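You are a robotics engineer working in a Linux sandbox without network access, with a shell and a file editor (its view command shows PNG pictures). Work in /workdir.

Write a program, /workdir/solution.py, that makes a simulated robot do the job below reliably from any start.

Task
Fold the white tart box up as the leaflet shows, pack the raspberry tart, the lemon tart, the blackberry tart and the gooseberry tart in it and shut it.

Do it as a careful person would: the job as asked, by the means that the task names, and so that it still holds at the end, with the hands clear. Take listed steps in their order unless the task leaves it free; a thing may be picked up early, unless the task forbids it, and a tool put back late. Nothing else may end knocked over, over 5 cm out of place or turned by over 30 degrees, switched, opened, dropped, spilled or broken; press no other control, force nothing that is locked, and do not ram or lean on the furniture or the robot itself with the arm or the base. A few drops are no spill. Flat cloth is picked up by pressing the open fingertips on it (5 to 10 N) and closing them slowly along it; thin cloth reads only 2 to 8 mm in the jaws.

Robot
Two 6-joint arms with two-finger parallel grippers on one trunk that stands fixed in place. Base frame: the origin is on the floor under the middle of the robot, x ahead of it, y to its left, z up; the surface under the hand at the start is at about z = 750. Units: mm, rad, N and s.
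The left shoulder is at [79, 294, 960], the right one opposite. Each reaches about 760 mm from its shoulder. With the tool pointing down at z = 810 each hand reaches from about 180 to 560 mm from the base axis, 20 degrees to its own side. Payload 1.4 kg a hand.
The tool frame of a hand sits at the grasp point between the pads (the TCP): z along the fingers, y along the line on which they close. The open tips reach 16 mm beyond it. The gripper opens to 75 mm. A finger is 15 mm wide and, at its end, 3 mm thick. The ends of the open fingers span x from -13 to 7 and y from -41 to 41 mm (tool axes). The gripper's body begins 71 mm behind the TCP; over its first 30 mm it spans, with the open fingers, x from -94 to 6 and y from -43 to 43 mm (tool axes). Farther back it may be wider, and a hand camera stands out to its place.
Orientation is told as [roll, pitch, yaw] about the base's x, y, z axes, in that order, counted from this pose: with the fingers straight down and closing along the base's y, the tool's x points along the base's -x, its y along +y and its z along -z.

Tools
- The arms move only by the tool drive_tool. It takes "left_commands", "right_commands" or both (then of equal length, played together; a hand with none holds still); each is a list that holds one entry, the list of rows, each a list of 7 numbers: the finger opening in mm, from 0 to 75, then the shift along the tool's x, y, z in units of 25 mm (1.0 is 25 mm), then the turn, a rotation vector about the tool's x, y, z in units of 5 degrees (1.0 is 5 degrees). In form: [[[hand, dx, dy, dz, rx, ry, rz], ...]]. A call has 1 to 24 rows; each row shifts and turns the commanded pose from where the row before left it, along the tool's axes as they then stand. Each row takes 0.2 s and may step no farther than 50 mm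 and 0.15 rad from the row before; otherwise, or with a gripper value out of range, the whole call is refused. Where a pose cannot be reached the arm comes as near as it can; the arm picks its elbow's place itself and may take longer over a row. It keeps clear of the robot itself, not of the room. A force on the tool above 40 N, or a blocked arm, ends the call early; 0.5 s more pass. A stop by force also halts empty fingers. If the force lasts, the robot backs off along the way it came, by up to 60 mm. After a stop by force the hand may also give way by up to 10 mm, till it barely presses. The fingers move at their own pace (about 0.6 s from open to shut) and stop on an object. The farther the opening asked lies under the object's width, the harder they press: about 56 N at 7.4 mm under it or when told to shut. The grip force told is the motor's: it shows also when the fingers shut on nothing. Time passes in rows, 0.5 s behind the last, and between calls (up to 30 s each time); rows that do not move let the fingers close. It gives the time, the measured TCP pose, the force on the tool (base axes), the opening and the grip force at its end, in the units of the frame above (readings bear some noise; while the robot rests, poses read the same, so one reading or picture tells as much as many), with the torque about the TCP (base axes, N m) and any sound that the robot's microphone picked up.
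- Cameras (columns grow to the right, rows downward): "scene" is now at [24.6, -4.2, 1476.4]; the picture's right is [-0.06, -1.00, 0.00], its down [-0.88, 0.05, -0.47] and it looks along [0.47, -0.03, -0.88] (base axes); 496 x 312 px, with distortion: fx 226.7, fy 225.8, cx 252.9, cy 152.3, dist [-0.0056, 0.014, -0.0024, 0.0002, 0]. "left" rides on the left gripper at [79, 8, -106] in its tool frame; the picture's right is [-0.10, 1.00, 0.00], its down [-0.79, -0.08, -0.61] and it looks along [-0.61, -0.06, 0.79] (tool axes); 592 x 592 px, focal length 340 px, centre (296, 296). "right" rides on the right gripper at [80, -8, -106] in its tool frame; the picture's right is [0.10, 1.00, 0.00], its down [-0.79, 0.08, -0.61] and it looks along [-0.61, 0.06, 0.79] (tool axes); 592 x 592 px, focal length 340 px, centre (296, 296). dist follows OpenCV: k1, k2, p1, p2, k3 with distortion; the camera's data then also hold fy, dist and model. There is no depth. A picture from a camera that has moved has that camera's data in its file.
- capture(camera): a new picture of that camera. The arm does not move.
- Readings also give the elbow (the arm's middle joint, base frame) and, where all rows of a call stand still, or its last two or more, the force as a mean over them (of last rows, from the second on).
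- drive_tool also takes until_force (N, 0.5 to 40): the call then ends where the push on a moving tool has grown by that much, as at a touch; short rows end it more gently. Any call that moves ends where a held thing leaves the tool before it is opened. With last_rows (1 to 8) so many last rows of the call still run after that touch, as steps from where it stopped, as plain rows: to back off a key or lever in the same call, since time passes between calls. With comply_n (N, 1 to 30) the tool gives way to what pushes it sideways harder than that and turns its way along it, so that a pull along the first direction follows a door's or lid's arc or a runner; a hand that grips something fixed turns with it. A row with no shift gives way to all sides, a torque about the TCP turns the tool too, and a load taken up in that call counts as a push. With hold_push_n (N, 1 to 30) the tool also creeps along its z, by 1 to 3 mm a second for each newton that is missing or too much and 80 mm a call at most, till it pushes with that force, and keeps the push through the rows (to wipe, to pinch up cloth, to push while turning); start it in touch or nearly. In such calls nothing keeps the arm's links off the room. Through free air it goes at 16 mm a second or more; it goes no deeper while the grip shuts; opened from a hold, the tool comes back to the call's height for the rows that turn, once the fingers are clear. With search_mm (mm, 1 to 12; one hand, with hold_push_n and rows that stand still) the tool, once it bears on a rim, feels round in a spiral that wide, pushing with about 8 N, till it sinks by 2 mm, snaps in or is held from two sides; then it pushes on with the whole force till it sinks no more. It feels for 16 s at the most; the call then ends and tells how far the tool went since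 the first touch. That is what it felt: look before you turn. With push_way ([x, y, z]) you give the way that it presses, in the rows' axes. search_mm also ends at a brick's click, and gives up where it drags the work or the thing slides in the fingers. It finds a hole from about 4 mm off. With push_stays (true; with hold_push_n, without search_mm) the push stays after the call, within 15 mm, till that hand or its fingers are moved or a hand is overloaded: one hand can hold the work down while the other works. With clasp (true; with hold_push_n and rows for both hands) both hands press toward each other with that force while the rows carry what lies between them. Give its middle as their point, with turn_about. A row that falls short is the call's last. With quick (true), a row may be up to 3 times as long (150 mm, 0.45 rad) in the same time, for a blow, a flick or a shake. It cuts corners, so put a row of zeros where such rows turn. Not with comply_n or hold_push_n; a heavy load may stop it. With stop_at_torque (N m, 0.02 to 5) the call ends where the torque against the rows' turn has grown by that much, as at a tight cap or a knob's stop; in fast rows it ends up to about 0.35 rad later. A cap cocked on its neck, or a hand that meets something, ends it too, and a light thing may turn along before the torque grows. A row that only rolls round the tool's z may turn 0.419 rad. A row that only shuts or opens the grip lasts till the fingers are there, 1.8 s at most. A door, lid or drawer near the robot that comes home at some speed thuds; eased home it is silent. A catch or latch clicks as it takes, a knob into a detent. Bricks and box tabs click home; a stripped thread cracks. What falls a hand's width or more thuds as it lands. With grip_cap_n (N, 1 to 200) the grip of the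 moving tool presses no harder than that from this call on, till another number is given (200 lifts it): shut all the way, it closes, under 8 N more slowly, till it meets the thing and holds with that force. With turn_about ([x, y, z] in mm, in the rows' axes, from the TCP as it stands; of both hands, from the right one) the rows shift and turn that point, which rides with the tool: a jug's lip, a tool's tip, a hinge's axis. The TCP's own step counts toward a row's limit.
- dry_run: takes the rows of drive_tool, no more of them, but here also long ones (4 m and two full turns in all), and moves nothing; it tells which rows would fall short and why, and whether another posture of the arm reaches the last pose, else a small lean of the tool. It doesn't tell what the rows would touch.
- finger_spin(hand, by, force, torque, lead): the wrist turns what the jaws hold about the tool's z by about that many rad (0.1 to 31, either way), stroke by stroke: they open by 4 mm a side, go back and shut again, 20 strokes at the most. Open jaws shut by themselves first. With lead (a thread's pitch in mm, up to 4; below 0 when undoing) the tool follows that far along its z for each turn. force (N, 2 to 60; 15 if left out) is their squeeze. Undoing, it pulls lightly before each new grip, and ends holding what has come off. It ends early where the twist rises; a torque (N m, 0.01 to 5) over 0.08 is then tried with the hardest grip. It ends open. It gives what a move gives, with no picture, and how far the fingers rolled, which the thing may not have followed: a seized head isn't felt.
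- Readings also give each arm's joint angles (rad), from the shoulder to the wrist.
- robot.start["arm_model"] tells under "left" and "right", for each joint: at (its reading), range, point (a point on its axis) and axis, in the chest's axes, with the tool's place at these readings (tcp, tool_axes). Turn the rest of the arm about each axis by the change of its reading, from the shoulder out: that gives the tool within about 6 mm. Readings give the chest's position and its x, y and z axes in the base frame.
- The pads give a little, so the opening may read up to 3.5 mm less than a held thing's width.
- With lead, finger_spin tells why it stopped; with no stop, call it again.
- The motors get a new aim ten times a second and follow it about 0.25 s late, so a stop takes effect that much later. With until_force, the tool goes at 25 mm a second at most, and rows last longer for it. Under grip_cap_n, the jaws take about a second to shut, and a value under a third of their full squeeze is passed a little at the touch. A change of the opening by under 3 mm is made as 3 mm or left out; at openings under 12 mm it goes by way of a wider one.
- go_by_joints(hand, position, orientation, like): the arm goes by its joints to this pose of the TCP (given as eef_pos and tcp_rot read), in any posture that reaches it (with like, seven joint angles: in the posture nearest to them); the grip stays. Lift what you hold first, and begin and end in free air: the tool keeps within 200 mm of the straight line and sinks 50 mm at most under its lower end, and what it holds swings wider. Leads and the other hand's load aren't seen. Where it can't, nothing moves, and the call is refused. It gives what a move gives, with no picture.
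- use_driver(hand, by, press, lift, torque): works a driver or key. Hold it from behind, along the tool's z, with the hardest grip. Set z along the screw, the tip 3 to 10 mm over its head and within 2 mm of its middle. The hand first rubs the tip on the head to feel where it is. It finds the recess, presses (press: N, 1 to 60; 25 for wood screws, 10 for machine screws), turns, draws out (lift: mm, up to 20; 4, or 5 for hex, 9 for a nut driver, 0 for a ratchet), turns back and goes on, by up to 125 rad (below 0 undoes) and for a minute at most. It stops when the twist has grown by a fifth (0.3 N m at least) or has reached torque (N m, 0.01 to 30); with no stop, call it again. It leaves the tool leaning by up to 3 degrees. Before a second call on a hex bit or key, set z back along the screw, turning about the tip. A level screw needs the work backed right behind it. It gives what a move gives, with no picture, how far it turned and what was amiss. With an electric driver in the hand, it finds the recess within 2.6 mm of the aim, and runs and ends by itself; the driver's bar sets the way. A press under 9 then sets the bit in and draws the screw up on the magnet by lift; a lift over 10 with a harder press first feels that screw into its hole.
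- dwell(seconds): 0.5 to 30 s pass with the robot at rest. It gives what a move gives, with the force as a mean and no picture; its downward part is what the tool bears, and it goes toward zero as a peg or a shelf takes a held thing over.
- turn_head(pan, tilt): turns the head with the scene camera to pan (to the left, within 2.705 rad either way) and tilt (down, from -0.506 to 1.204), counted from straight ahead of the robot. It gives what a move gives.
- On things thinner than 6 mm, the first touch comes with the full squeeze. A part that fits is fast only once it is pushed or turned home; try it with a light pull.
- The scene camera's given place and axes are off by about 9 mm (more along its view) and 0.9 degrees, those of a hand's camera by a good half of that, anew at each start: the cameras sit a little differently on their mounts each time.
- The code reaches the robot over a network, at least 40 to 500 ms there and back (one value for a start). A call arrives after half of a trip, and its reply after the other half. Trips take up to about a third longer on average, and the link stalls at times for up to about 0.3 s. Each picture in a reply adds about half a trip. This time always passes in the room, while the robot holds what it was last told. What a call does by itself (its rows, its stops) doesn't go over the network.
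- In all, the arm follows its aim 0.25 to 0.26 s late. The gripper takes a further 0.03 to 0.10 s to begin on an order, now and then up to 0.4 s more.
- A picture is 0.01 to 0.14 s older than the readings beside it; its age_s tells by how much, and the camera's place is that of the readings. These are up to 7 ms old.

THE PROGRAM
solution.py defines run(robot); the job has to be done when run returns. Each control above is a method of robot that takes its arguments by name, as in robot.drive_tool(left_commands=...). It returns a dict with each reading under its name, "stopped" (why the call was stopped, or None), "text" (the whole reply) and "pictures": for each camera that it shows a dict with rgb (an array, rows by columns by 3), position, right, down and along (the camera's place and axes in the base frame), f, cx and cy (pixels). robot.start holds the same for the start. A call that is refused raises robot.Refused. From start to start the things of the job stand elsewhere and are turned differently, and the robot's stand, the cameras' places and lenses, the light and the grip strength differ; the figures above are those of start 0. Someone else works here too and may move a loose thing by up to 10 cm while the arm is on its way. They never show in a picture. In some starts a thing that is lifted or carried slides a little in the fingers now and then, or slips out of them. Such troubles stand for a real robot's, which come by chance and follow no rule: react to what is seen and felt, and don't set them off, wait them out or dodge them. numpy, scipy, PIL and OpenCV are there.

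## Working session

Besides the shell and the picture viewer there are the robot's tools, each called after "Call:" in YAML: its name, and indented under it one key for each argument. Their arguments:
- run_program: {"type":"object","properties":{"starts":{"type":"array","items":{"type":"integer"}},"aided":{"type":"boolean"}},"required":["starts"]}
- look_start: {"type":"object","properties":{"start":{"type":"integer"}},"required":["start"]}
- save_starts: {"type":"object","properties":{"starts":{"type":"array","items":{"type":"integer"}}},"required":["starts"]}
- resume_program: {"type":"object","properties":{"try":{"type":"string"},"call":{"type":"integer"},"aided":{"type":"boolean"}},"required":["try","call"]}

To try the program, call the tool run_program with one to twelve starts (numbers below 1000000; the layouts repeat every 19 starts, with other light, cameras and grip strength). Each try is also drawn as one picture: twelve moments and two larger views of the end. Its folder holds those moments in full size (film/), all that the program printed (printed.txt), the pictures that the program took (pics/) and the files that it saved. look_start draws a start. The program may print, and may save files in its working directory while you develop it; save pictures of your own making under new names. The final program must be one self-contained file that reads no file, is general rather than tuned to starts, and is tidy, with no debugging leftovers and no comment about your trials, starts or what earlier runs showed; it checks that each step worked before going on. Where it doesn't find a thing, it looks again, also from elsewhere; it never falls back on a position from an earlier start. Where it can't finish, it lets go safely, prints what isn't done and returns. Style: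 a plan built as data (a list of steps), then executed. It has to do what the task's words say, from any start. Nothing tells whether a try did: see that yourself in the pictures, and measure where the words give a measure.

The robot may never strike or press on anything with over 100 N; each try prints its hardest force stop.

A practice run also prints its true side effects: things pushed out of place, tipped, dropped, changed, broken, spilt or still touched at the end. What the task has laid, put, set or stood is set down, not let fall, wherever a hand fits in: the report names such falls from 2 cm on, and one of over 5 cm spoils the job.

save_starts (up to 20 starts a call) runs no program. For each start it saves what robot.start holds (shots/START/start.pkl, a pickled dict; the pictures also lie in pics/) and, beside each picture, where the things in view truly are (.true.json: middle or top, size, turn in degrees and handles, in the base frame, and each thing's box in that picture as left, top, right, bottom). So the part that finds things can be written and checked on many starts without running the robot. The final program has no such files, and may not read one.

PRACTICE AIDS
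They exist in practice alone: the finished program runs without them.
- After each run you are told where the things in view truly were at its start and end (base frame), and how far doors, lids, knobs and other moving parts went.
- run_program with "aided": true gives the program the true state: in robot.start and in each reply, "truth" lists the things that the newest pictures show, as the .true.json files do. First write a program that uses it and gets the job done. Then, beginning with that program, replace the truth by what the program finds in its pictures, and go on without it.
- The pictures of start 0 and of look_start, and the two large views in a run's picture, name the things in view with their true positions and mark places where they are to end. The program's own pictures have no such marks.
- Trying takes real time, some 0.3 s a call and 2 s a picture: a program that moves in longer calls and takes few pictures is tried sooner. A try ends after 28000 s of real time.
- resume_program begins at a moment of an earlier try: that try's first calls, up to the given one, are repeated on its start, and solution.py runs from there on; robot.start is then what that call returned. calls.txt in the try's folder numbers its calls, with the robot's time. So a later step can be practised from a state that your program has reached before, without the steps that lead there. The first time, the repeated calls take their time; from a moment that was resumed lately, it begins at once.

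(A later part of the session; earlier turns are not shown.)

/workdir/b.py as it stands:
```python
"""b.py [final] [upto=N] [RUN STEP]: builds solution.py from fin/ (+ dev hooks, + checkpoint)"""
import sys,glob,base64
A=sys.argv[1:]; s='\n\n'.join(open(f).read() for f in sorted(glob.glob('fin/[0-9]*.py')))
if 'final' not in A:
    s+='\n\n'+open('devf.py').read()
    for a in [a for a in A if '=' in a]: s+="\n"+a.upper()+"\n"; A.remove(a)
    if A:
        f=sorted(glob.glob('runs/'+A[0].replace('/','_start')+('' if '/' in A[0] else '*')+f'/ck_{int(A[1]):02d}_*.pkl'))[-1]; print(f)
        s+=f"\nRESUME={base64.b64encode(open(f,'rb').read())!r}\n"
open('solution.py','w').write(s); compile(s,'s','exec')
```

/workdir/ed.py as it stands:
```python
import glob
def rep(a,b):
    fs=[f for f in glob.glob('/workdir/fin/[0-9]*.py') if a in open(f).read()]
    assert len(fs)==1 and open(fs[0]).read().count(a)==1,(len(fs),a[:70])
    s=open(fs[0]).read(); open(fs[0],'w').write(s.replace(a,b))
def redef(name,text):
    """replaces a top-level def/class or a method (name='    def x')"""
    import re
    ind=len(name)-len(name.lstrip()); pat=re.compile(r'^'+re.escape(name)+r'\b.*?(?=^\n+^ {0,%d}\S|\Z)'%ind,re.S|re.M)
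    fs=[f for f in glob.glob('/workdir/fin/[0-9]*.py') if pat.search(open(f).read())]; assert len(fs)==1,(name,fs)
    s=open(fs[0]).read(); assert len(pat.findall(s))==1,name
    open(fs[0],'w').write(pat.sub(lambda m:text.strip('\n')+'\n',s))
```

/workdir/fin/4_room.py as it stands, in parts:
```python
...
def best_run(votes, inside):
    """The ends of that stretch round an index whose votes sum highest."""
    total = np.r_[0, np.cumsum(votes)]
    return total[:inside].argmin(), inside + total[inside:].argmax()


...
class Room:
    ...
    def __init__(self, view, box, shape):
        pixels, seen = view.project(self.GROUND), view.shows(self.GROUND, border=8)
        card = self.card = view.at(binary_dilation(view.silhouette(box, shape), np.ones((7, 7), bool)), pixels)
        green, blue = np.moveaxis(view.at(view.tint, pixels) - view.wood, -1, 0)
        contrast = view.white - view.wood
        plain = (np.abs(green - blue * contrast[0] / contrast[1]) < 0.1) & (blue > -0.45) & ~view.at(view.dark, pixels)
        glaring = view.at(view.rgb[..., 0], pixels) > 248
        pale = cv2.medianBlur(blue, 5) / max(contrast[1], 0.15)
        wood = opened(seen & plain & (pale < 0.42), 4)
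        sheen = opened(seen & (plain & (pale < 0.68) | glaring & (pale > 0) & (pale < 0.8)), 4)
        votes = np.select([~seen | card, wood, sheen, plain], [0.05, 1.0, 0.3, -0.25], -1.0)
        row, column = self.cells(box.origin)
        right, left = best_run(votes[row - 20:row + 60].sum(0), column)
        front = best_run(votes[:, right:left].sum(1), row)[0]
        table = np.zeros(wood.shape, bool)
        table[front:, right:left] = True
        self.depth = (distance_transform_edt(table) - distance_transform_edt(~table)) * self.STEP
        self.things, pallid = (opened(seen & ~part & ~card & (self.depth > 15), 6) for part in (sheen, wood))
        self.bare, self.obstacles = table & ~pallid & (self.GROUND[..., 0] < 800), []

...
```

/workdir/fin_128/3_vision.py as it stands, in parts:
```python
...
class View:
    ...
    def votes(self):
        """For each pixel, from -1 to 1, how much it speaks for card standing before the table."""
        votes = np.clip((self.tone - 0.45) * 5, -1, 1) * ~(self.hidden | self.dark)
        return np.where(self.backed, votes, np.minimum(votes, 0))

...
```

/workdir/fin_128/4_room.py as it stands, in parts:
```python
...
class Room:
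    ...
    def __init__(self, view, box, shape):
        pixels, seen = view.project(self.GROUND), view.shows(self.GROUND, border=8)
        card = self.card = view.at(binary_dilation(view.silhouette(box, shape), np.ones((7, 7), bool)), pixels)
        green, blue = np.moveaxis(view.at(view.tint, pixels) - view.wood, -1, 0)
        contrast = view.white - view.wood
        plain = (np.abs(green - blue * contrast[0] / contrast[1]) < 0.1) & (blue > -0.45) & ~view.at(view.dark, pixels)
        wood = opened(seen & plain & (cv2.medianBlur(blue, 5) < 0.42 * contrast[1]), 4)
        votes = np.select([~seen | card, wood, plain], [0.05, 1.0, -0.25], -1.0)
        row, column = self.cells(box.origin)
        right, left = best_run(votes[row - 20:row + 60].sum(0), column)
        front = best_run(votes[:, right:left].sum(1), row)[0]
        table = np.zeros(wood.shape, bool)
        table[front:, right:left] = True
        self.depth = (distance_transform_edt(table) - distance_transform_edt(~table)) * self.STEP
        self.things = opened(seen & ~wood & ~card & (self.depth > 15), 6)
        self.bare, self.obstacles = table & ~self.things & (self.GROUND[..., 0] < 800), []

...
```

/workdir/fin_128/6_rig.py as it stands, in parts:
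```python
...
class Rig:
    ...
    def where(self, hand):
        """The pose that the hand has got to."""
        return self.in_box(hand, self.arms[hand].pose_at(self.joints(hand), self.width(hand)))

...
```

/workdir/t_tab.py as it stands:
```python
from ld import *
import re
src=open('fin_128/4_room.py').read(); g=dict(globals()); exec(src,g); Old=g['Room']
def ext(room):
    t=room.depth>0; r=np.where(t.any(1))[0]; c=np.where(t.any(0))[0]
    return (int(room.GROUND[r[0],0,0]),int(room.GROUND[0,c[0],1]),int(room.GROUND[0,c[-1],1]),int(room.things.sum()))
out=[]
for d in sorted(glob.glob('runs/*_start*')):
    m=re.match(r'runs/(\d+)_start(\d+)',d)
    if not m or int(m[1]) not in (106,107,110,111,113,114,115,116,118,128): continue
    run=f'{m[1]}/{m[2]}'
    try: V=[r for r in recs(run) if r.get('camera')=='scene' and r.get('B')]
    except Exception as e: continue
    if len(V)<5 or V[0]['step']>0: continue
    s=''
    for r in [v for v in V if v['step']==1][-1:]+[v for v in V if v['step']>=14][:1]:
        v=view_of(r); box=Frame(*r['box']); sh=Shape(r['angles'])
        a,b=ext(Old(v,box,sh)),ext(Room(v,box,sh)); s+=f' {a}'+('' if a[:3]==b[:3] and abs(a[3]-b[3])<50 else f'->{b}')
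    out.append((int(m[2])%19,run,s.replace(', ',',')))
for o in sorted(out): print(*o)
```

```bash
cd /workdir; ./S 128/60 6 | ./C | head -120
```

```text
== 6 lock the inner wall #221 t588 B[391,-254,1]
* best_place [385,-258,0]->[380,-185,-10] hint(380, -185, -10) worth[20,20] space30 
* choose right comfort67 cost0 near side al0 lean0 f-1 
 #222 r g[-88,0,83] e[-1,0,0] w55.9 G0 F[0,1,1] B[391,-254,1]
= #223 hand r25 share0.88 len268 moved[-1,-4,-1] err[-7,-8,-2] cam[0,0,1] FS=93/86
 #224 r g[-88,0,28] e[-2,-1,-1] w55.9 G0 F[-1,0,2] B[391,-254,1]
 #225 r g[-86,0,28] e[1,1,-1] w2.2 G51 F[-4,-1,1] B[392,-253,0]
 #226 r g[-91,91,28] e[0,1,-1] w2.2 G51 F[-2,-3,1] B[386,-177,-8]
 #227 r g[-87,0,28] e[0,1,-1] w2.2 G51 F[3,2,-2] B[384,-177,-8]
 #228 r g[-89,0,83] e[2,2,-1] w40.2 G0 F[1,0,-2] B[384,-177,-8]
 #229 r g[-94,54,133] e[-1,-1,-1] w75.1 G0 F[2,0,-2] B[384,-177,-8]
= #230 hand r45 share0.94 len1076 moved[2,2,2] err[-2,-6,0] cam[0,0,-3] FS=94/86
* choose right comfort92 cost5 at[0,-45,3] 
 #231 r g[0,-45,78] e[0,-1,-1] w0.0 G35 F[-4,0,1] B[384,-177,-8]
 #232 r g[0,-45,18] e[-3,-1,-1] w0.0 G35 F[-1,0,3] B[384,-177,-8]
 #233 r g[0,-45,3] e[-1,1,0] w0.0 G35 F[-2,-1,19] B[384,-177,-8]
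 #234 l g[0,193,101] e[-4,1,-3] w0.0 G35 F[1,-1,2] B[384,-177,-8]
 #235 l g[0,158,41] e[0,0,0] w0.0 G35 F[-4,1,2] B[384,-177,-8]
 #238 l g[0,102,49] e[-1,8,-4] w0.0 G36 F[2,5,10] B[384,-177,-8]
 #239 dwell B[384,-177,-8]
 #240 l g[0,147,89] e[0,0,-2] w0.0 G35 F[5,-2,-2] B[384,-177,-8]
 #241 l g[0,162,56] e[-1,0,-2] w50.5 G0 F[-4,1,3] B[384,-177,-8]
 #242 l g[0,133,49] e[-1,0,0] w50.5 G0 F[-4,2,2] B[384,-177,-8]
 #243 l g[0,80,52] e[1,-1,4] w50.5 G0 F[-2,4,-1] B[384,-177,-8]
 #244 l g[0,78,17] e[5,-7,10] w31.1 G4 F[-5,8,10] B[384,-177,-8]
 #245 dwell B[384,-177,-8]
 #246 l g[0,88,16] e[5,-6,5] w11.3 G2 F[-4,4,4] B[384,-177,-8]
 #247 l g[0,88,16] e[6,-5,6] w8.4 G41 F[4,-3,7] B[384,-177,-8]
 #248 l g[0,88,16] e[5,-6,5] w9.2 G44 F[-5,9,5] B[384,-177,-8]
 #249 l g[0,88,16] e[6,-5,5] w8.6 G23 F[5,-5,5] B[384,-177,-8]
 #250 l g[0,88,16] e[7,-4,6] w8.9 G16 F[4,-3,5] B[384,-177,-8]
 #251 l g[0,88,15] e[6,-5,6] w8.9 G10 F[-1,1,6] B[384,-177,-8]
 #252 l g[0,88,14] e[6,-5,6] w8.9 G11 F[-2,2,9] B[384,-177,-8]
 #253 l g[0,88,13] e[6,-5,7] w9.2 G6 F[-1,2,8] B[384,-177,-8]
 #254 l g[0,88,13] e[8,-7,9] w14.6 G2 F[5,-7,1] B[384,-177,-8]
 #255 l g[0,88,16] e[6,-7,6] w60.5 G1 F[-3,2,0] B[384,-177,-8]
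 #256 l g[0,88,74] e[1,-2,-1] w60.5 G0 F[0,-1,-3] B[384,-177,-8]
 #257 l g[0,88,63] e[0,0,1] w3.5 G0 F[-3,1,2] B[384,-177,-8]
 #258 l g[0,88,51] e[0,-2,3] w3.5 G0 F[2,-4,7] B[384,-177,-8]
 #259 l g[0,88,99] e[2,-1,-1] w59.9 G0 F[1,-1,-3] B[384,-177,-8]
 #260 r g[0,-45,83] e[1,2,-1] w0.0 G35 F[0,0,-3] B[384,-177,-8]
!! lock the inner wall: the tabs have not both clicked
 #261 l g[0,89,98] e[1,0,1] w74.0 G0 F[-8,6,-1] B[384,-177,-8]
 #262 l g[-16,86,165] e[1,-2,1] w74.0 G0 F[-5,7,-3] B[384,-177,-8]
 #263 r g[-1,-43,83] e[-1,-1,0] w60.5 G0 F[-3,-1,-1] B[384,-177,-8]
 #264 r g[-1,-55,152] e[1,0,-2] w60.5 G0 F[1,1,-2] B[384,-177,-8]
 #265 l g[-235,555,180] e[1,0,0] w74.0 G0 F[2,2,1] B[384,-177,-8]
 #266 r g[-118,-237,180] e[1,1,-2] w75.1 G0 F[3,-1,2] B[384,-177,-8]
= #267 scene r140 share0.76 len1368 moved[-2,28,-1] err[-4,22,-1] cam[0,0,0] FW=91/52 WT=84/33 IW=102/71
 #268 r g[-45,92,187] e[-2,-2,0] w75.1 G0 F[-4,-4,-1] B[384,-177,-8]
= #269 hand r20 share0.95 len924 moved[4,-28,0] err[-1,-6,-1] cam[0,2,1] FW=53/52 WT=76/33 IW=102/71
* best_place [383,-183,-9]->[383,-183,-9] hint(380, -185, -10) worth[19,20] space35 
* choose right comfort92 cost4 at[0,-45,3] 
 #270 r g[0,-45,78] e[-2,-1,1] w0.0 G33 F[1,0,1] B[384,-177,-8]
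 #271 r g[0,-45,18] e[-2,-2,0] w0.0 G33 F[-1,0,1] B[384,-177,-8]
 #272 r g[0,-45,3] e[-1,-1,0] w0.0 G32 F[-1,-2,20] B[384,-177,-8]
 #273 l g[0,162,56] e[-1,2,-4] w50.0 G0 F[-1,0,2] B[384,-177,-8]
 #274 l g[0,132,49] e[0,0,1] w50.0 G0 F[-4,2,3] B[384,-177,-8]
 #275 l g[0,80,52] e[1,0,3] w50.0 G1 F[-2,3,-1] B[384,-177,-8]
 #276 l g[0,78,17] e[4,-5,5] w28.9 G1 F[-4,6,2] B[384,-177,-8]
 #277 dwell B[384,-177,-8]
 #278 l g[0,88,16] e[5,-7,4] w11.9 G2 F[-5,5,2] B[384,-177,-8]
 #279 l g[0,88,16] e[5,-5,4] w8.6 G34 F[-6,7,2] B[384,-177,-8]
 #280 l g[0,88,16] e[4,-6,4] w9.2 G37 F[-3,7,4] B[384,-177,-8]
 #281 l g[0,88,16] e[6,-5,4] w8.6 G23 F[5,-3,3] B[384,-177,-8]
 #282 l g[0,88,16] e[6,-5,4] w8.9 G16 F[4,-5,4] B[384,-176,-8]
 #283 l g[0,88,15] e[6,-5,4] w8.9 G11 F[-6,6,4] B[384,-176,-8]
 #284 l g[0,88,14] e[6,-4,4] w9.2 G7 F[1,0,6] B[384,-176,-8]
 #285 l g[0,88,13] e[6,-4,5] w9.2 G6 F[2,-1,9] B[384,-176,-8]
 #286 l g[0,88,13] e[7,-6,6] w14.3 G1 F[4,-4,2] B[384,-176,-8]
 #287 l g[0,88,16] e[6,-7,5] w60.5 G1 F[1,-1,0] B[384,-176,-8]
 #288 l g[0,88,74] e[0,-2,-1] w60.5 G0 F[1,-2,-2] B[384,-176,-8]
 #289 l g[0,88,63] e[-2,0,0] w4.6 G0 F[-2,2,1] B[384,-176,-8]
 #290 l g[0,88,51] e[-1,-3,2] w4.6 G0 F[-7,6,4] B[384,-176,-8]
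 #291 l g[0,88,99] e[2,0,-1] w60.2 G0 F[2,-1,-2] B[384,-176,-8]
 #292 r g[0,-45,83] e[1,1,-1] w0.0 G33 F[0,0,-3] B[384,-176,-8]
!! lock the inner wall: the tabs have not both clicked
 #293 l g[1,89,98] e[2,0,1] w74.2 G0 F[-7,7,-1] B[384,-176,-8]
 #294 l g[-16,87,165] e[4,-2,2] w74.2 G0 F[-7,7,-2] B[384,-176,-8]
 #295 r g[-1,-44,83] e[-2,-2,-1] w60.5 G0 F[3,1,-1] B[384,-176,-8]
 #296 r g[-1,-57,151] e[1,0,-2] w60.5 G0 F[0,1,-2] B[384,-176,-8]
 #297 l g[-241,553,180] e[2,0,1] w74.2 G0 F[3,1,2] B[384,-176,-8]
 #298 r g[-118,-238,180] e[0,1,0] w75.1 G0 F[3,0,1] B[384,-176,-8]
= #299 scene r140 share0.77 len1360 moved[-4,28,0] err[-4,21,-1] cam[0,0,0] FW=91/52 WT=87/33 IW=100/72
 #300 r g[-45,92,187] e[0,-1,0] w75.1 G0 F[-4,-5,-3] B[384,-176,-8]
= #301 hand r20 share0.87 len884 moved[-5,3,0] err[-9,24,-1] cam[0,0,-3] FW=85/52 WT=87/33 IW=101/72
* best_place [375,-152,-9]->[375,-152,-9] hint(380, -185, -10) worth[16,20] space25 
* choose right comfort82 cost4 at[0,-45,3] 
 #302 r g[0,-45,78] e[-1,-2,-3] w0.0 G33 F[2,1,-1] B[384,-176,-8]
 #303 r g[0,-45,18] e[-2,-2,0] w0.0 G33 F[0,1,1] B[384,-176,-8]
 #304 r g[0,-45,3] e[-1,-1,0] w0.0 G33 F[-1,-2,20] B[384,-176,-8]
 #305 l g[0,88,76] e[2,-1,1] w50.2 G0 F[-5,4,0] B[384,-176,-8]
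!#306 stopped in row 8 (left hand): the force on the tool passed its limit at 48 N (the readings are from after the 
 #307 r g[0,-45,3] e[0,-1,1] w0.0 G34 F[3,0,17] B[384,-176,-8]
 #308 l g[-1,87,54] e[0,0,0] w50.2 G0 F[-3,4,4] B[384,-176,-8]
!! lock the inner wall: stopped in row 8 (left hand): the force on the tool passed its limit at 48 N (the readings are from after the stop);
 #309 l g[-1,87,54] e[-2,5,1] w64.0 G0 F[4,-2,7] B[384,-176,-9]
 #310 l g[-18,85,121] e[1,0,-4] w64.3 G0 F[-1,0,-3] B[384,-176,-9]
 #311 r g[0,-46,4] e[1,17,9] w59.7 G0 F[0,3,10] B[384,-184,-9]
 #312 r g[0,-58,72] e[1,2,-1] w60.5 G0 F[1,1,-3] B[383,-187,-9]
 #313 l g[-230,522,180] e[-2,0,1] w75.1 G0 F[3,2,1] B[383,-187,-9]
 #314 r g[-104,-268,180] e[1,1,-1] w75.1 G0 F[3,0,2] B[383,-187,-9]
= #315 scene r140 share0.78 len1424 moved[4,-12,0] err[-5,23,0] cam[0,0,0] FW=91/50 WT=86/33 IW=100/72
 #316 r g[-85,116,160] e[1,0,0] w75.1 G0 F[-3,-2,0] B[383,-187,-9]
= #317 hand r20 share0.93 len880 moved[5,-5,-1] err[0,17,-1] cam[0,0,2] FW=85/50 WT=87/33 IW=101/72
* best_place [383,-170,-10]->[383,-170,-10] hint(380, -185, -10) worth[20,20] space35 
* choose right comfort87 cost3 at[0,-45,3] 
 #318 r g[0,-45,78] e[-2,-1,-1] w0.0 G35 F[6,1,0] B[383,-187,-9]
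 #319 r g[0,-45,18] e[-2,-1,0] w0.0 G35 F[-1,0,2] B[383,-187,-9]
 #320 r g[0,-45,3] e[-1,0,0] w0.0 G35 F[-1,-1,18] B[383,-187,-9]
 #321 l g[0,88,76] e[-2,0,-1] w50.0 G0 F[-6,5,0] B[383,-187,-9]
!#322 stopped in row 8 (left hand): the force on the tool passed its limit at 47 N (the readings are from after the 
 #323 r g[0,-45,3] e[0,0,1] w0.0 G35 F[3,0,14] B[383,-187,-9]
 #324 l g[-1,86,55] e[0,0,0] w50.0 G0 F[-6,5,2] B[383,-187,-9]
!! lock the inner wall: stopped in row 8 (left hand): the force on the tool passed its limit at 47 N (the readings are from after the stop);
 #325 l g[-1,86,55] e[-1,4,1] w63.7 G0 F[-6,6,4] B[383,-187,-9]
 #326 l g[-19,85,122] e[1,0,-4] w64.0 G0 F[2,-1,-2] B[383,-187,-9]
 #327 r g[0,-45,4] e[1,15,9] w59.7 G0 F[1,4,9] B[383,-196,-9]
 #328 r g[0,-57,72] e[0,0,-2] w60.5 G0 F[0,1,-3] B[383,-199,-9]
 #329 l g[-246,536,180] e[-2,-1,0] w75.1 G0 F[3,1,1] B[383,-199,-9]
```

```bash
cd /workdir; sed -n 215,440p fin/8_steps.py
```

```text
def stand_sides(rig, count):
    """Works on the side walls until so many of them stand."""
    for _ in range(10):
        low = sorted((side for side in SIDES if rig.shape[side] < 80), key=lambda side: -rig.shape[side])
        if len(low) <= len(SIDES) - count:
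            return
        if rig.shape[low[0]] > 35:
            fold_side(rig, low[0])
        else:
            raise_side(rig, low)
    raise Trouble("the side wall does not stay up")


def ear_options(rig, ear):
    """Holds on an ear from above. Where the fingers widen toward the crease, they keep farther from it."""
    side, up = PANELS[ear].parent, PANELS[ear].axis @ PANELS[PANELS[ear].parent].out
    top, depth, lean = (140, 35, 90) if "front" in ear else (149, 39, 80)
    stages = [rig.shape.but({side: 90, ear: angle}) for angle in (max(0, rig.shape[ear]), 45, 90, top, rest_after(top))]
    holds = [Grip(ear, 8 * up, 33, 90 * up, up), Grip(ear, 8 * up, depth, lean * up, -up)]
    return grip_options(rig.shape, holds, stages, 50)


def fold_ears(rig, ears):
    """Turns the ears in while the left hand keeps the blank from spinning."""
    ears, pins, hint = [ear for ear in ears if rig.shape[ear] < 60], [], (390, -260, 0)
    for x, heading, lean, roll in product((-55, 0, 55), range(45, 151, 15), (30, 45, 53), (90, 270)):
        spot = Pose((x, 174, 4.5), about(EZ, heading) @ about(EY, lean) @ attitude(roll))
        pins.append(Option("left", abs(x) / 30 + (lean > 50), [spot.but(shift=40 * EZ), spot]))
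    holds = [ear_options(rig, ear) for ear in ears]
    helpers = [beside(rig, pins, choose(rig, options, [Frame(*hint)]), place=Frame(*hint)) for options in holds]
    arrange(rig, holds + helpers, hint)
    pinned = None
    for ear in ears:
        option = choose(rig, ear_options(rig, ear))
        grip, stages = option.detail
        spot = choose(rig, beside(rig, [one._replace(cost=-6) if one.poses is pinned else one for one in pins], option))
        if spot.poses is not pinned:
            rig.park("right")
            unpin(rig, "left")
            pin(rig, spot, 8)
            pinned = spot.poses
        take(rig, option)
        lead(rig, "right", grip, stages[0], stages[3], 5.5)
        rig.pause(7)
        lead(rig, "right", grip, stages[3], stages[4], 6)
        leave(rig, "right", grip.on(stages[4]), 30)
        rig.shape = rig.shape.but({ear: stages[4][ear]})
    unpin(rig, "left")
    rig.inspect(dict.fromkeys(ears, (50, 100)))


# ---------------------------------------------------------------- the front and back walls

HEMMED = dict.fromkeys(("front wall", "far front ear", "near front ear", *SIDES), 89.5) | {"wall top": 81, "inner wall": 99}


def tipping(first, wall, top):
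    """The hand's way as it tips the box. It bears down only once it is over the wall, lest the box turn in the jaws."""
    panel, poses = PANELS[wall], []
    for share in np.linspace(0, 1, top // 5 + 1):
        tilt = about(panel.axis, -top * share)
        lift, press = np.interp(share, (0, 0.1, 0.55, 0.8), (0, 7, 7, 0)), np.interp(share, (0.7, 0.95), (0, 6))
        poses.append(Pose(panel.hinge + tilt @ (first.tip - panel.hinge) + lift * EZ, tilt @ first.rotation, 0, -press * EZ))
    return poses


def tip_box(rig, wall, top, side_angle, rest, hint):
    """Creases a wall by tipping the box onto it against the table."""
    options, lying = [], Shape({name: rig.shape[name] for name in family("lid")[1:]})
    for option in side_options(rig, ["near side"], range(-50, 51, 5)):
        grip = option.detail[0]
        path = tipping(grip.on(rig.shape.but({"near side": side_angle})), wall, top)
        lever = (PANELS[wall].hinge - path[0].tip) @ PANELS[wall].out
        if lever < 75 and lying.gap(path[-1].balls()) > 4:
            options.append(Option(option.hand, option.cost + (lever - 45) / 4,
                                  option.poses[:3] + path[3::3] + path[-1:], (grip, path)))
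    hand, _, _, (grip, path) = take_side_to(rig, options, hint, 0.04)
    rig.go(hand, path[0], spin=3)
    rig.go(hand, *path[:len(path) // 2], spin=4, speed=10)
    rig.go(hand, *path[len(path) // 2:], spin=4, speed=10)
    rig.pause(8)
    rig.go(hand, *path[::-1], spin=5, speed=15)
    let_side_go(rig, hand, grip)
    rig.shape = rig.shape.but({wall: rest})
    rig.inspect({wall: (0, 60)})


def on_inner_wall(wall, top, inner, depth):
    """A point on the outside of the inner wall, and the way into it, with the three front creases at these angles."""
    shape = Shape({"front wall": wall, "wall top": top, "inner wall": inner})
    return shape.point("inner wall", (0, PANELS["inner wall"].hinge[1] + depth, 0)), shape.places["inner wall"][0][:, 2]


def hemming(slope):
    """The left hand with its fingers pointing down and by slope toward the box's back."""
    return about(EX, -slope) @ attitude(0, 22)


def softening(wall):
    """The shut fingers raise the front wall, bend the wall top over the ears and draw it back to bend it further."""
    poses = []
    for *place, slope, force, down in (
            (wall - 10, 0, 0, 22, 50, 0, 0), (wall + 8, 1, 1, 24, 50, 1, 0), (68, 3, 3, 28, 50, 2, 0),
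            (90, 6, 5, 30, 50, 2, 0), (90, 32, 10, 30, 45, 2, 0), (88, 58, 12, 28, 40, 2, 0), (80, 80, 10, 26, 35, 0, 4),
            (65, 95, 7, 26, 35, 0, 5), (50, 106, 4, 26, 35, 0, 6), (38, 114, 2, 26, 35, 0, 6)):
        spot, inward = on_inner_wall(*place)
        poses.append(Pose(spot - 2 * inward, hemming(slope), 0, force * inward - down * EZ))
    return [poses[0].but(shift=(0, 35, 60)), poses[0].but(shift=(0, 30, 12))] + poses


def closing():
    """The lower finger stands the front wall up; only then the upper one turns the inner wall down past the ears."""
    def pose(y, z, slope, width, force):
        return Pose((0, y, z) - hemming(slope)[:, 1] * width / 2, hemming(slope), width, -force * EY)

    poses = [pose(*row) for row in ((175, 34, 60, 50, 0), (145, 27, 60, 50, 0), (112, 29, 60, 50, 1), (93, 31, 58, 50, 2))]
    for top, inner, depth, height in ((64, 2, 28, 31), (78, 3, 28, 31), (90, 8, 28, 30), (90, 32, 32, 24), (90, 58, 39, 16)):
        _, inside, above = on_inner_wall(90, top, inner, depth)[0] - (0, 93, height)
        poses.append(pose(93, height, np.degrees(np.arctan2(above, -inside)), np.hypot(inside, above), 1.5))
    return poses


def seat_tabs(rig, pinched):
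    """Pinches the double wall. Rolling the jaws one way lifts the tabs over the base, and the other way sinks them."""
    rig.go("left", pinched, speed=2)
    rig.go("left", pinched.but(width=0), rest=4)
    for slope in (4, 12):
        if rig.width("left") > 13:
            rig.go("left", Pose(pinched.tip, hemming(slope)), spin=3, rest=3)
    doubled = rig.width("left") < 15
    rig.go("left", Pose(pinched.tip, hemming(-6)), spin=3, rest=10)
    for squeeze, lower in ((25, 0), (15, 0), (10, 1), (7, 2), (4, 3)):
        rig.go("left", pinched.but(width=0, shift=-lower * EZ), rest=5, cap=squeeze)
    rig.go("left", pinched.but(width=16, shift=-lower * EZ), rest=2, cap=200)
    rig.go("left", pinched.but(width=60), rest=2)
    rig.go("left", pinched.but(width=60, shift=58 * EZ), speed=12)
    if doubled and rig.clicks < 2:
        top = pinched.but(tip=(0, 88, 51), width=4)
        rig.go("left", top.but(shift=12 * EZ), rest=3)
        rig.go("left", top, *(top.but(push=(0, sideways, -10)) for sideways in (0, 3, -3, 3, 0)), top, speed=4)
    rig.go("left", pinched.but(width=60, shift=83 * EZ), speed=12)


def hem(rig):
    """Turns the wall top and the inner wall over the ears and pinches them down until both tabs click."""
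    soften, close = softening(min(rig.shape["front wall"], 50)), closing()
    pinched = Pose((0, 88, 16), hemming(-3), 12)
    work = Option("left", 0, soften + close + [pinched, pinched.but(shift=85 * EZ)])
    spots = [Pose((0, y, CARD), about(EX, lean) @ attitude(yaw))
             for y, yaw, lean in product((-45, -25), range(0, 360, 45), (0, 15, 30))]
    pins = [Option("right", 40 * (1 + spot.rotation[2, 2]), [spot.but(shift=75 * EZ), spot])
            for spot in spots if rig.shape.gap(spot.balls()[6:], ["base"]) > 10]
    arrange(rig, [[work], pins], (380, -185, -10), 0.08)
    rig.park("left")
    pin(rig, choose(rig, beside(rig, pins, work)), 12)
    if rig.shape["front wall"] > 75:
        rig.travel("left", pinched.but(width=50, shift=60 * EZ))
        rig.go("left", pinched.but(width=50), speed=8, cap=200)
    else:
        if rig.shape["wall top"] < 35:
            rig.travel("left", soften[0])
            rig.go("left", *soften[1:3], speed=8, cap=200)
            rig.go("left", *soften[3:], speed=4)
            rig.pause(7)
            free = soften[-1].but(push=np.zeros(3))
            rig.go("left", free, free.but(shift=(0, 15, 25)), free.but(shift=(0, 45, 40)), speed=6)
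            rig.shape = rig.shape.but({"front wall": 44, "wall top": 66})
            rig.go("left", close[0].but(shift=15 * EZ), close[0], speed=12)
        else:
            rig.travel("left", close[0])
        rig.go("left", close[1], speed=8, cap=200)
        rig.go("left", *close[2:4], speed=4)
        rig.go("left", *close[4:], speed=3, spin=3)
        rig.pause(2)
    rig.shape = rig.shape.but(HEMMED)
    seat_tabs(rig, pinched)
    unpin(rig, "right", 80)
    if rig.clicks < 2:
        raise Trouble("the tabs have not both clicked")
    rig.locked = HEMMED


# ---------------------------------------------------------------- the lid's wings and flap

WINGS = ("near wing", "far wing")
WING_PIN, FLAP_FOLD = 45, 111


def raise_back_wall(rig):
    tip_box(rig, "back wall", 90, 90, 30, (380, -100, -10))


def fold_flap(rig, name, top, hint):
    """Takes a wing or the flap by its faces, in the air, and turns it to the angle top."""
    shape, options = rig.shape, []
    toward_flap = np.sign(PANELS[name].axis @ -EY)
    alongs = [toward_flap * along for along in (-30, -5, 20, 40)] if toward_flap else (-45, 0, 45)
    candidates = grips(name, alongs, range(-60, 61, 12), 18)
    for ahead, raised in product((0, 15, 30), (-8, 0, 15, 30)):
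        first = shape.but({name: shape[name] + ahead})
        last = shape.but({name: top + 4, "back wall": shape["back wall"] + raised})
        stages = [first, blend(first, last, 0.5), last, shape.but({name: max(rest_after(top) + 3, first[name])})]
        options += grip_options(shape, candidates, stages, 72, ahead / 8 + abs(raised) / 6)
    arrange(rig, [options], hint, 0.015, BASE)
    option = choose(rig, options)
    grip, stages = option.detail
    rig.park("left")
    take(rig, option)
    lead(rig, "right", grip, stages[0], stages[2], 5)
    rig.pause(8)
    lead(rig, "right", grip, stages[2], stages[3], 7)
    leave(rig, "right", grip.on(stages[3]), 30)
    rig.shape = rig.shape.but({name: rest_after(top)})
    rig.inspect({name: (0, max(rest_after(top), shape[name]) + 14)})


def bend_wing(rig, name):
    """Bends a wing as far as one hold allows; the near one needs two holds."""
    if name == "near wing" and rig.shape[name] < 48:
        fold_flap(rig, name, 116, (410, -170, 12))
    else:
        fold_flap(rig, name, 148, (410, -150, -70))


def laying_flat(shape, pinch):
    """The way of open jaws that come down astride a wing and lay the lid on the table."""
```

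```bash
cd /workdir; python3 - <<'E'
from ed import *
rep('''        right, left = best_run(votes[row - 20:row + 60].sum(0), column)
        front = best_run(votes[:, right:left].sum(1), row)[0]''','''        right, left = best_run(np.where(sheen & (votes < 0), 0.3, votes)[row - 20:row + 60].sum(0), column)
        front = best_run(votes[:, right:left].sum(1), row)[0]''')
rep('''[~seen | card, wood, sheen, plain], [0.05, 1.0, 0.3, -0.25], -1.0)''','''[~seen | card, wood, plain], [0.05, 1.0, -0.25], -1.0)''')
E
python3 b.py tries=99 >/dev/null; python3 t_tab.py | awk '{print}' | grep -E '\->' | cut -c1-150 | awk -F'[(,)]' '{ if ($2!=$7 || ($12!="" && $12!=$17)) print }'; HIDE=xx ./N 128/60 232 260 | cut -c1-260
```

```text
5 111/5  (215,-850,275,17645)->(215,-850,275,15550) (220,-485,275,10932)->(215,-850,275,17168)
17 115/17  (305,-575,395,12388)->(305,-575,395,7047) (295,-245,395,7500)->(300,-575,395,11081)
18 114/18  (185,-850,235,19909)->(185,-850,235,19174) (190,-500,230,13189)->(185,-850,230,19157)
#232 r g[0,-45,18] e[-3,-1,-1] w0 G35 F[-1,0,3] B[384,-177,-8] FBe88 FFe82 FS86 FW42 NBe88 NFe84 NS88
#233 r g[0,-45,3] e[-1,1,0] w0 G35 F[-2,-1,19]
#234 l g[0,193,101] e[-4,1,-3] w0 G35 F[1,-1,2]
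#235 l g[0,158,41] e[0,0,0] w0 G35 F[-4,1,2]
#238 l g[0,102,49] e[-1,8,-4] w0 G36 F[2,5,10] FFe85 FS85 FW59 NFe85 NS86 WT24
#239 dwell FFe84 FW53 NFe84
#240 l g[0,147,89] e[0,0,-2] w0 G35 F[5,-2,-2] FFe83 FS84 FW50 NFe83 NS85
#241 l g[0,162,56] e[-1,0,-2] w50 G0 F[-4,1,3]
#242 l g[0,133,49] e[-1,0,0] w50 G0 F[-4,2,2] FFe84 FW57 NFe84
#243 l g[0,80,52] e[1,-1,4] w50 G0 F[-2,4,-1] FFe93 FW91 IW4 NFe93 NS84 WT35
#244 l g[0,78,17] e[5,-7,10] w31 G4 F[-5,8,10] FS85 IW88 NS85 WT50
#245 dwell FFe92 FS86 FW90 IW91 NFe92 NS86 WT53
#246 l g[0,88,16] e[5,-6,5] w11 G2 F[-4,4,4] FFe90 FS88 IW116 NFe90 NS88 WT59
#247 l g[0,88,16] e[6,-5,6] w8 G41 F[4,-3,7] IW120 WT60
#248 l g[0,88,16] e[5,-6,5] w9 G44 F[-5,9,5] IW119
#249 l g[0,88,16] e[6,-5,5] w8 G23 F[5,-5,5]
#250 l g[0,88,16] e[7,-4,6] w8 G16 F[4,-3,5]
#251 l g[0,88,15] e[6,-5,6] w8 G10 F[-1,1,6]
#252 l g[0,88,14] e[6,-5,6] w8 G11 F[-2,2,9]
#253 l g[0,88,13] e[6,-5,7] w9 G6 F[-1,2,8]
#254 l g[0,88,13] e[8,-7,9] w14 G2 F[5,-7,1] IW118 WT53
#255 l g[0,88,16] e[6,-7,6] w60 G1 F[-3,2,0] FFe89 FW85 IW93 NFe89 WT43
#256 l g[0,88,74] e[1,-2,-1] w60 G0 F[0,-1,-3] FFe86 FW52 IW71 NFe86 WT33
#257 l g[0,88,63] e[0,0,1] w3 G0 F[-3,1,2] IW74 WT34
#258 l g[0,88,51] e[0,-2,3] w3 G0 F[2,-4,7] FFe88 FS90 FW50 IW86 NFe88 NS90 WT37
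#259 l g[0,88,99] e[2,-1,-1] w59 G0 F[1,-1,-3] FFe87 FW52 IW71 NFe86 NS88 WT33
#260 r g[0,-45,83] e[1,2,-1] w0 G35 F[0,0,-3]
!! lock the inner wall: the tabs have not both clicked
```

```bash
cd /workdir; grep -n -A8 '^ *#23[5-9]' runs/128_start60/log.txt | cut -c1-330 | head -24; echo; for s in 57 58 61 62 63 66 68 70 71 73; do echo "-- $s"; HIDE=xx ./S 128/$s 6 | grep -E 'l g\[0,(10[0-9]|9[5-9]),4[0-9]\]|dwell|l g\[0,80,52|l g\[0,78,17|^= ' | cut -c1-200 | head -7; done
```

```text
254: #235 l g[0,158,41] e[0,0,0] w0.0 G35 F[-4,1,2] B[384,-177,-8] FBe88 FFe82 FS86 FW42 NBe88 NFe84 NS88
255: #238 l g[0,102,49] e[-1,8,-4] w0.0 G36 F[2,5,10] B[384,-177,-8] FBe88 FFe85 FS85 FW59 NBe88 NFe85 NS86 WT24
256: #239 dwell B[384,-177,-8] FBe88 FFe84 FS85 FW53 NBe88 NFe84 NS86 WT24
257- #240 l g[0,147,89] e[0,0,-2] w0.0 G35 F[5,-2,-2] B[384,-177,-8] FBe88 FFe83 FS84 FW50 NBe88 NFe83 NS85 WT24
258- #241 l g[0,162,56] e[-1,0,-2] w50.5 G0 F[-4,1,3] B[384,-177,-8] FBe88 FFe83 FS84 FW50 NBe88 NFe83 NS85 WT24
259- #242 l g[0,133,49] e[-1,0,0] w50.5 G0 F[-4,2,2] B[384,-177,-8] FBe88 FFe84 FS84 FW57 NBe88 NFe84 NS85 WT24
260- #243 l g[0,80,52] e[1,-1,4] w50.5 G0 F[-2,4,-1] B[384,-177,-8] FBe88 FFe93 FS84 FW91 IW4 NBe88 NFe93 NS84 WT35
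261- #244 l g[0,78,17] e[5,-7,10] w31.1 G4 F[-5,8,10] B[384,-177,-8] FBe88 FFe93 FS85 FW91 IW88 NBe88 NFe93 NS85 WT50
262- #245 dwell B[384,-177,-8] FBe88 FFe92 FS86 FW90 IW91 NBe88 NFe92 NS86 WT53
263- #246 l g[0,88,16] e[5,-6,5] w11.3 G2 F[-4,4,4] B[384,-177,-8] FBe88 FFe90 FS88 FW90 IW116 NBe88 NFe90 NS88 WT59
264- #247 l g[0,88,16] e[6,-5,6] w8.4 G41 F[4,-3,7] B[384,-177,-8] FBe88 FFe90 FS88 FW90 IW120 NBe88 NFe90 NS88 WT60

-- 57
= #219 hand r25 share0.87 len276 moved[-2,-1,-2] err[-9,-6,-1] cam[0,0,1] FS=94/85
= #226 hand r45 share0.95 len1176 moved[2,0,1] err[-5,-5,0] cam[0,0,-5] FS=93/85
 #234 l g[0,102,49] e[3,4,-3] w0.0 G43 F[1,0,5] B[372,-180,-9] FBe88 FFe83 FS89 FW28 IW8 NBe88 NFe83 NS89 WT111
 #235 dwell B[372,-180,-9] FBe88 FFe83 FS89 FW25 IW8 NBe88 NFe82 NS88 WT112
 #239 l g[0,80,52] e[1,1,1] w49.9 G1 F[-1,4,-2] B[372,-180,-9] FBe88 FFe88 FS86 FW79 IW2 NBe88 NFe88 NS85 WT66
 #243 l g[0,78,17] e[4,-4,6] w29.3 G3 F[-5,7,7] B[372,-180,-9] FBe88 FFe90 FS91 FW90 IW44 NBe88 NFe90 NS91 WT98
 #244 dwell B[372,-180,-9] FBe88 FFe90 FS91 FW90 IW44 NBe88 NFe90 NS91 WT98
-- 58
= #291 hand r25 share0.96 len272 moved[-2,-3,-2] err[22,9,2] cam[0,0,1]
= #298 hand r45 share0.96 len944 moved[-3,5,1] err[17,10,4] cam[0,0,-1] FFe=74/82
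 #306 l g[0,102,49] e[3,2,0] w0.0 G41 F[3,0,7] B[330,-215,-5] FBe89 FFe85 FS89 FW38 IW8 NBe89 NFe85 NS89 WT108
 #307 dwell B[330,-215,-5] FBe89 FFe82 FS89 FW27 IW8 NBe89 NFe82 NS89 WT112
 #311 l g[0,80,52] e[2,1,2] w50.2 G0 F[-3,6,1] B[330,-214,-5] FBe89 FFe90 FS85 FW85 IW2 NBe89 NFe89 NS86 WT65
 #312 l g[0,78,17] e[4,-2,7] w30.7 G4 F[-3,9,8] B[330,-214,-5] FBe89 FFe92 FS91 FW91 IW42 NBe89 NFe92 NS91 WT99
 #313 dwell B[330,-214,-5] FBe89 FFe90 FS91 FW90 IW42 NBe89 NFe90 NS91 WT99
-- 61
= #263 hand r25 share0.97 len240 moved[-5,-6,-2] err[-16,-4,-1] cam[0,0,2]
= #270 hand r45 share0.95 len996 moved[4,9,1] err[-10,2,1] cam[0,0,-5]
 #278 l g[0,102,49] e[2,2,0] w0.0 G45 F[2,0,7] B[394,-178,-10] FBe89 FFe84 FS89 FW33 IW9 NBe87 NFe84 NS89 WT109
 #279 dwell B[394,-178,-10] FBe89 FFe84 FS89 FW32 IW8 NBe87 NFe84 NS89 WT111
 #283 l g[0,80,52] e[0,1,2] w49.9 G0 F[-1,4,-2] B[394,-178,-10] FBe89 FFe89 FS87 FW84 IW2 NBe87 NFe89 NS86 WT65
 #287 l g[0,78,17] e[3,-2,6] w29.2 G3 F[-5,7,8] B[394,-178,-10] FBe89 FFe90 FS90 FW90 IW44 NBe87 NFe90 NS91 WT98
 #288 dwell B[394,-178,-10] FBe89 FFe90 FS90 FW90 IW44 NBe87 NFe90 NS91 WT98
-- 62
= #251 hand r25 share0.95 len276 moved[-4,-5,-2] err[-23,-15,-3] cam[0,0,0]
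= #258 hand r45 share0.93 len1144 moved[7,7,1] err[-15,-8,0] cam[0,0,-4]
 #266 l g[0,102,49] e[-9,13,-10] w0.0 G41 F[1,0,2] B[402,-170,-9] FBe90 FFe86 FS88 FW53 NBe87 NFe85 NS86 WT22
 #267 dwell B[402,-170,-9] FBe90 FFe86 FS88 FW53 NBe87 NFe84 NS86 WT22
 #271 l g[0,80,52] e[0,0,3] w49.8 G0 F[-1,5,0] B[402,-170,-9] FBe90 FFe91 FS86 FW91 IW5 NBe87 NFe92 NS84 WT35
 #272 l g[0,78,17] e[5,-7,9] w29.0 G3 F[-5,6,8] B[402,-170,-9] FBe90 FFe93 FS90 FW91 IW42 NBe87 NFe93 NS90 WT98
 #273 dwell B[402,-170,-9] FBe90 FFe91 FS90 FW90 IW42 NBe87 NFe91 NS90 WT98
-- 63
= #203 hand r25 share0.85 len280 moved[2,1,-2] err[1,2,0] cam[0,0,-1] FS=93/85
= #210 hand r45 share0.97 len1132 moved[0,-4,0] err[0,-2,0] cam[0,0,-1] FS=92/85
 #218 l g[0,102,49] e[2,-7,5] w0.0 G43 F[1,-3,8] B[350,-212,6] FBe89 FFe86 FS90 FW46 IW10 NBe88 NFe86 NS90 WT104
 #219 dwell B[350,-212,6] FBe89 FFe87 FS90 FW42 IW8 NBe88 NFe87 NS90 WT107
 #223 l g[0,80,52] e[2,1,-2] w50.2 G0 F[-1,9,4] B[350,-212,6] FBe89 FFe90 FS89 FW90 IW2 NBe88 NFe93 NS87 WT62
 #227 l g[0,78,17] e[2,-1,6] w30.4 G3 F[-3,10,8] B[350,-212,6] FBe89 FFe90 FS90 FW90 IW40 NBe88 NFe90 NS90 WT98
 #228 dwell B[350,-212,6] FBe89 FFe90 FS90 FW90 IW40 NBe88 NFe90 NS90 WT98
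-- 66
= #220 hand r25 share0.93 len220 moved[-4,2,-2] err[15,16,2] cam[0,0,0]
= #227 hand r45 share0.92 len1088 moved[3,-1,1] err[17,14,3] cam[0,0,-3]
 #235 l g[0,102,49] e[2,1,2] w0.0 G41 F[3,1,7] B[366,-200,-12] FBe88 FFe86 FS89 FW42 IW8 NBe88 NFe86 NS89 WT106
 #236 dwell B[366,-200,-12] FBe88 FFe84 FS89 FW30 IW8 NBe88 NFe84 NS89 WT112
 #240 l g[0,80,52] e[1,0,3] w49.5 G0 F[-3,6,1] B[366,-200,-12] FBe88 FFe89 FS87 FW86 IW2 NBe88 NFe89 NS86 WT66
 #244 l g[0,78,17] e[4,-2,6] w28.5 G3 F[-4,8,6] B[366,-200,-12] FBe88 FFe90 FS90 FW90 IW48 NBe88 NFe90 NS90 WT98
 #245 dwell B[366,-200,-12] FBe88 FFe90 FS90 FW90 IW48 NBe88 NFe90 NS90 WT98
-- 68
= #214 hand r25 share0.94 len332 moved[-5,0,0] err[-9,-1,-1] cam[0,0,-1]
= #222 hand r45 share0.97 len992 moved[4,-1,0] err[-5,-2,-1] cam[0,0,4]
 #230 l g[0,102,49] e[4,-7,6] w0.0 G44 F[2,-3,6] B[344,-184,-1] FBe89 FFe86 FS89 FW46 IW11 NBe88 NFe86 NS89 WT103
 #231 dwell B[344,-184,-1] FBe89 FFe86 FS90 FW43 IW9 NBe88 NFe86 NS90 WT106
 #235 l g[0,80,52] e[3,2,-3] w49.8 G1 F[0,5,-4] B[344,-184,-1] FBe89 FFe90 FS88 FW90 IW2 NBe88 NFe93 NS86 WT61
 #239 l g[0,78,17] e[4,2,4] w30.2 G4 F[-4,10,10] B[344,-184,-1] FBe89 FFe90 FS90 FW90 IW45 NBe88 NFe90 NS90 WT98
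 #240 dwell B[344,-184,-1] FBe89 FFe90 FS90 FW90 IW46 NBe88 NFe90 NS90 WT98
-- 70
= #315 hand r25 share0.91 len276 moved[-3,-3,0] err[-14,-4,0] cam[0,0,2]
= #322 hand r45 share0.99 len816 moved[-2,4,0] err[-15,-1,0] cam[0,0,2]
 #330 l g[0,102,49] e[1,-9,7] w0.0 G46 F[3,-2,9] B[393,-180,-10] FBe88 FFe87 FS89 FW59 IW10 NBe88 NFe87 NS89 WT98
 #331 dwell B[393,-180,-10] FBe88 FFe88 FS90 FW57 IW8 NBe88 NFe88 NS90 WT101
 #335 l g[0,80,52] e[2,0,0] w49.8 G0 F[-2,6,1] B[393,-180,-10] FBe88 FFe90 FS89 FW90 IW2 NBe88 NFe92 NS87 WT58
 #336 l g[0,78,17] e[7,-2,7] w30.3 G3 F[-4,8,7] B[393,-181,-10] FBe88 FFe90 FS90 FW90 IW44 NBe88 NFe91 NS90 WT98
 #337 dwell B[393,-181,-10] FBe88 FFe90 FS90 FW90 IW45 NBe88 NFe90 NS90 WT98
-- 71
= #248 hand r25 share0.95 len280 moved[-10,-3,-3] err[-2,-10,-2] cam[0,0,0]
= #255 hand r45 share0.93 len1112 moved[3,8,1] err[8,-6,0] cam[0,0,-3]
 #263 l g[0,102,49] e[3,-5,5] w0.0 G41 F[2,-2,7] B[330,-221,-9] FBe89 FFe86 FS89 FW49 IW9 NBe88 NFe86 NS89 WT102
 #264 dwell B[330,-221,-9] FBe89 FFe86 FS89 FW42 IW8 NBe88 NFe86 NS89 WT107
 #268 l g[0,80,52] e[0,0,2] w50.4 G0 F[-4,7,3] B[330,-221,-9] FBe89 FFe89 FS88 FW88 IW2 NBe88 NFe89 NS87 WT62
 #269 l g[0,78,17] e[2,0,6] w30.8 G4 F[-6,8,7] B[330,-221,-9] FBe89 FFe91 FS90 FW90 IW41 NBe88 NFe91 NS90 WT99
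 #270 dwell B[330,-221,-9] FBe89 FFe90 FS90 FW90 IW41 NBe88 NFe90 NS90 WT98
-- 73
= #220 hand r25 share0.99 len356 moved[-2,0,-1] err[-2,-1,-1] cam[0,0,1]
= #227 hand r45 share0.98 len1236 moved[2,5,0] err[-1,2,1] cam[0,0,2]
 #235 l g[0,102,49] e[-1,4,-2] w0.0 G31 F[2,0,5] B[383,-182,5] FBe88 FFe84 FS88 FW37 IW8 NBe88 NFe84 NS88 WT107
 #236 dwell B[383,-182,5] FBe88 FFe82 FS88 FW30 IW8 NBe88 NFe82 NS88 WT110
 #240 l g[0,80,52] e[2,0,4] w50.0 G1 F[-2,7,3] B[383,-182,5] FBe88 FFe92 FS86 FW89 IW2 NBe88 NFe93 NS85 WT62
 #244 l g[0,78,17] e[2,0,7] w28.6 G4 F[-3,10,8] B[383,-182,5] FBe88 FFe90 FS91 FW90 IW43 NBe88 NFe90 NS91 WT98
 #245 dwell B[383,-182,5] FBe88 FFe90 FS91 FW90 IW43 NBe88 NFe90 NS91 WT98
```

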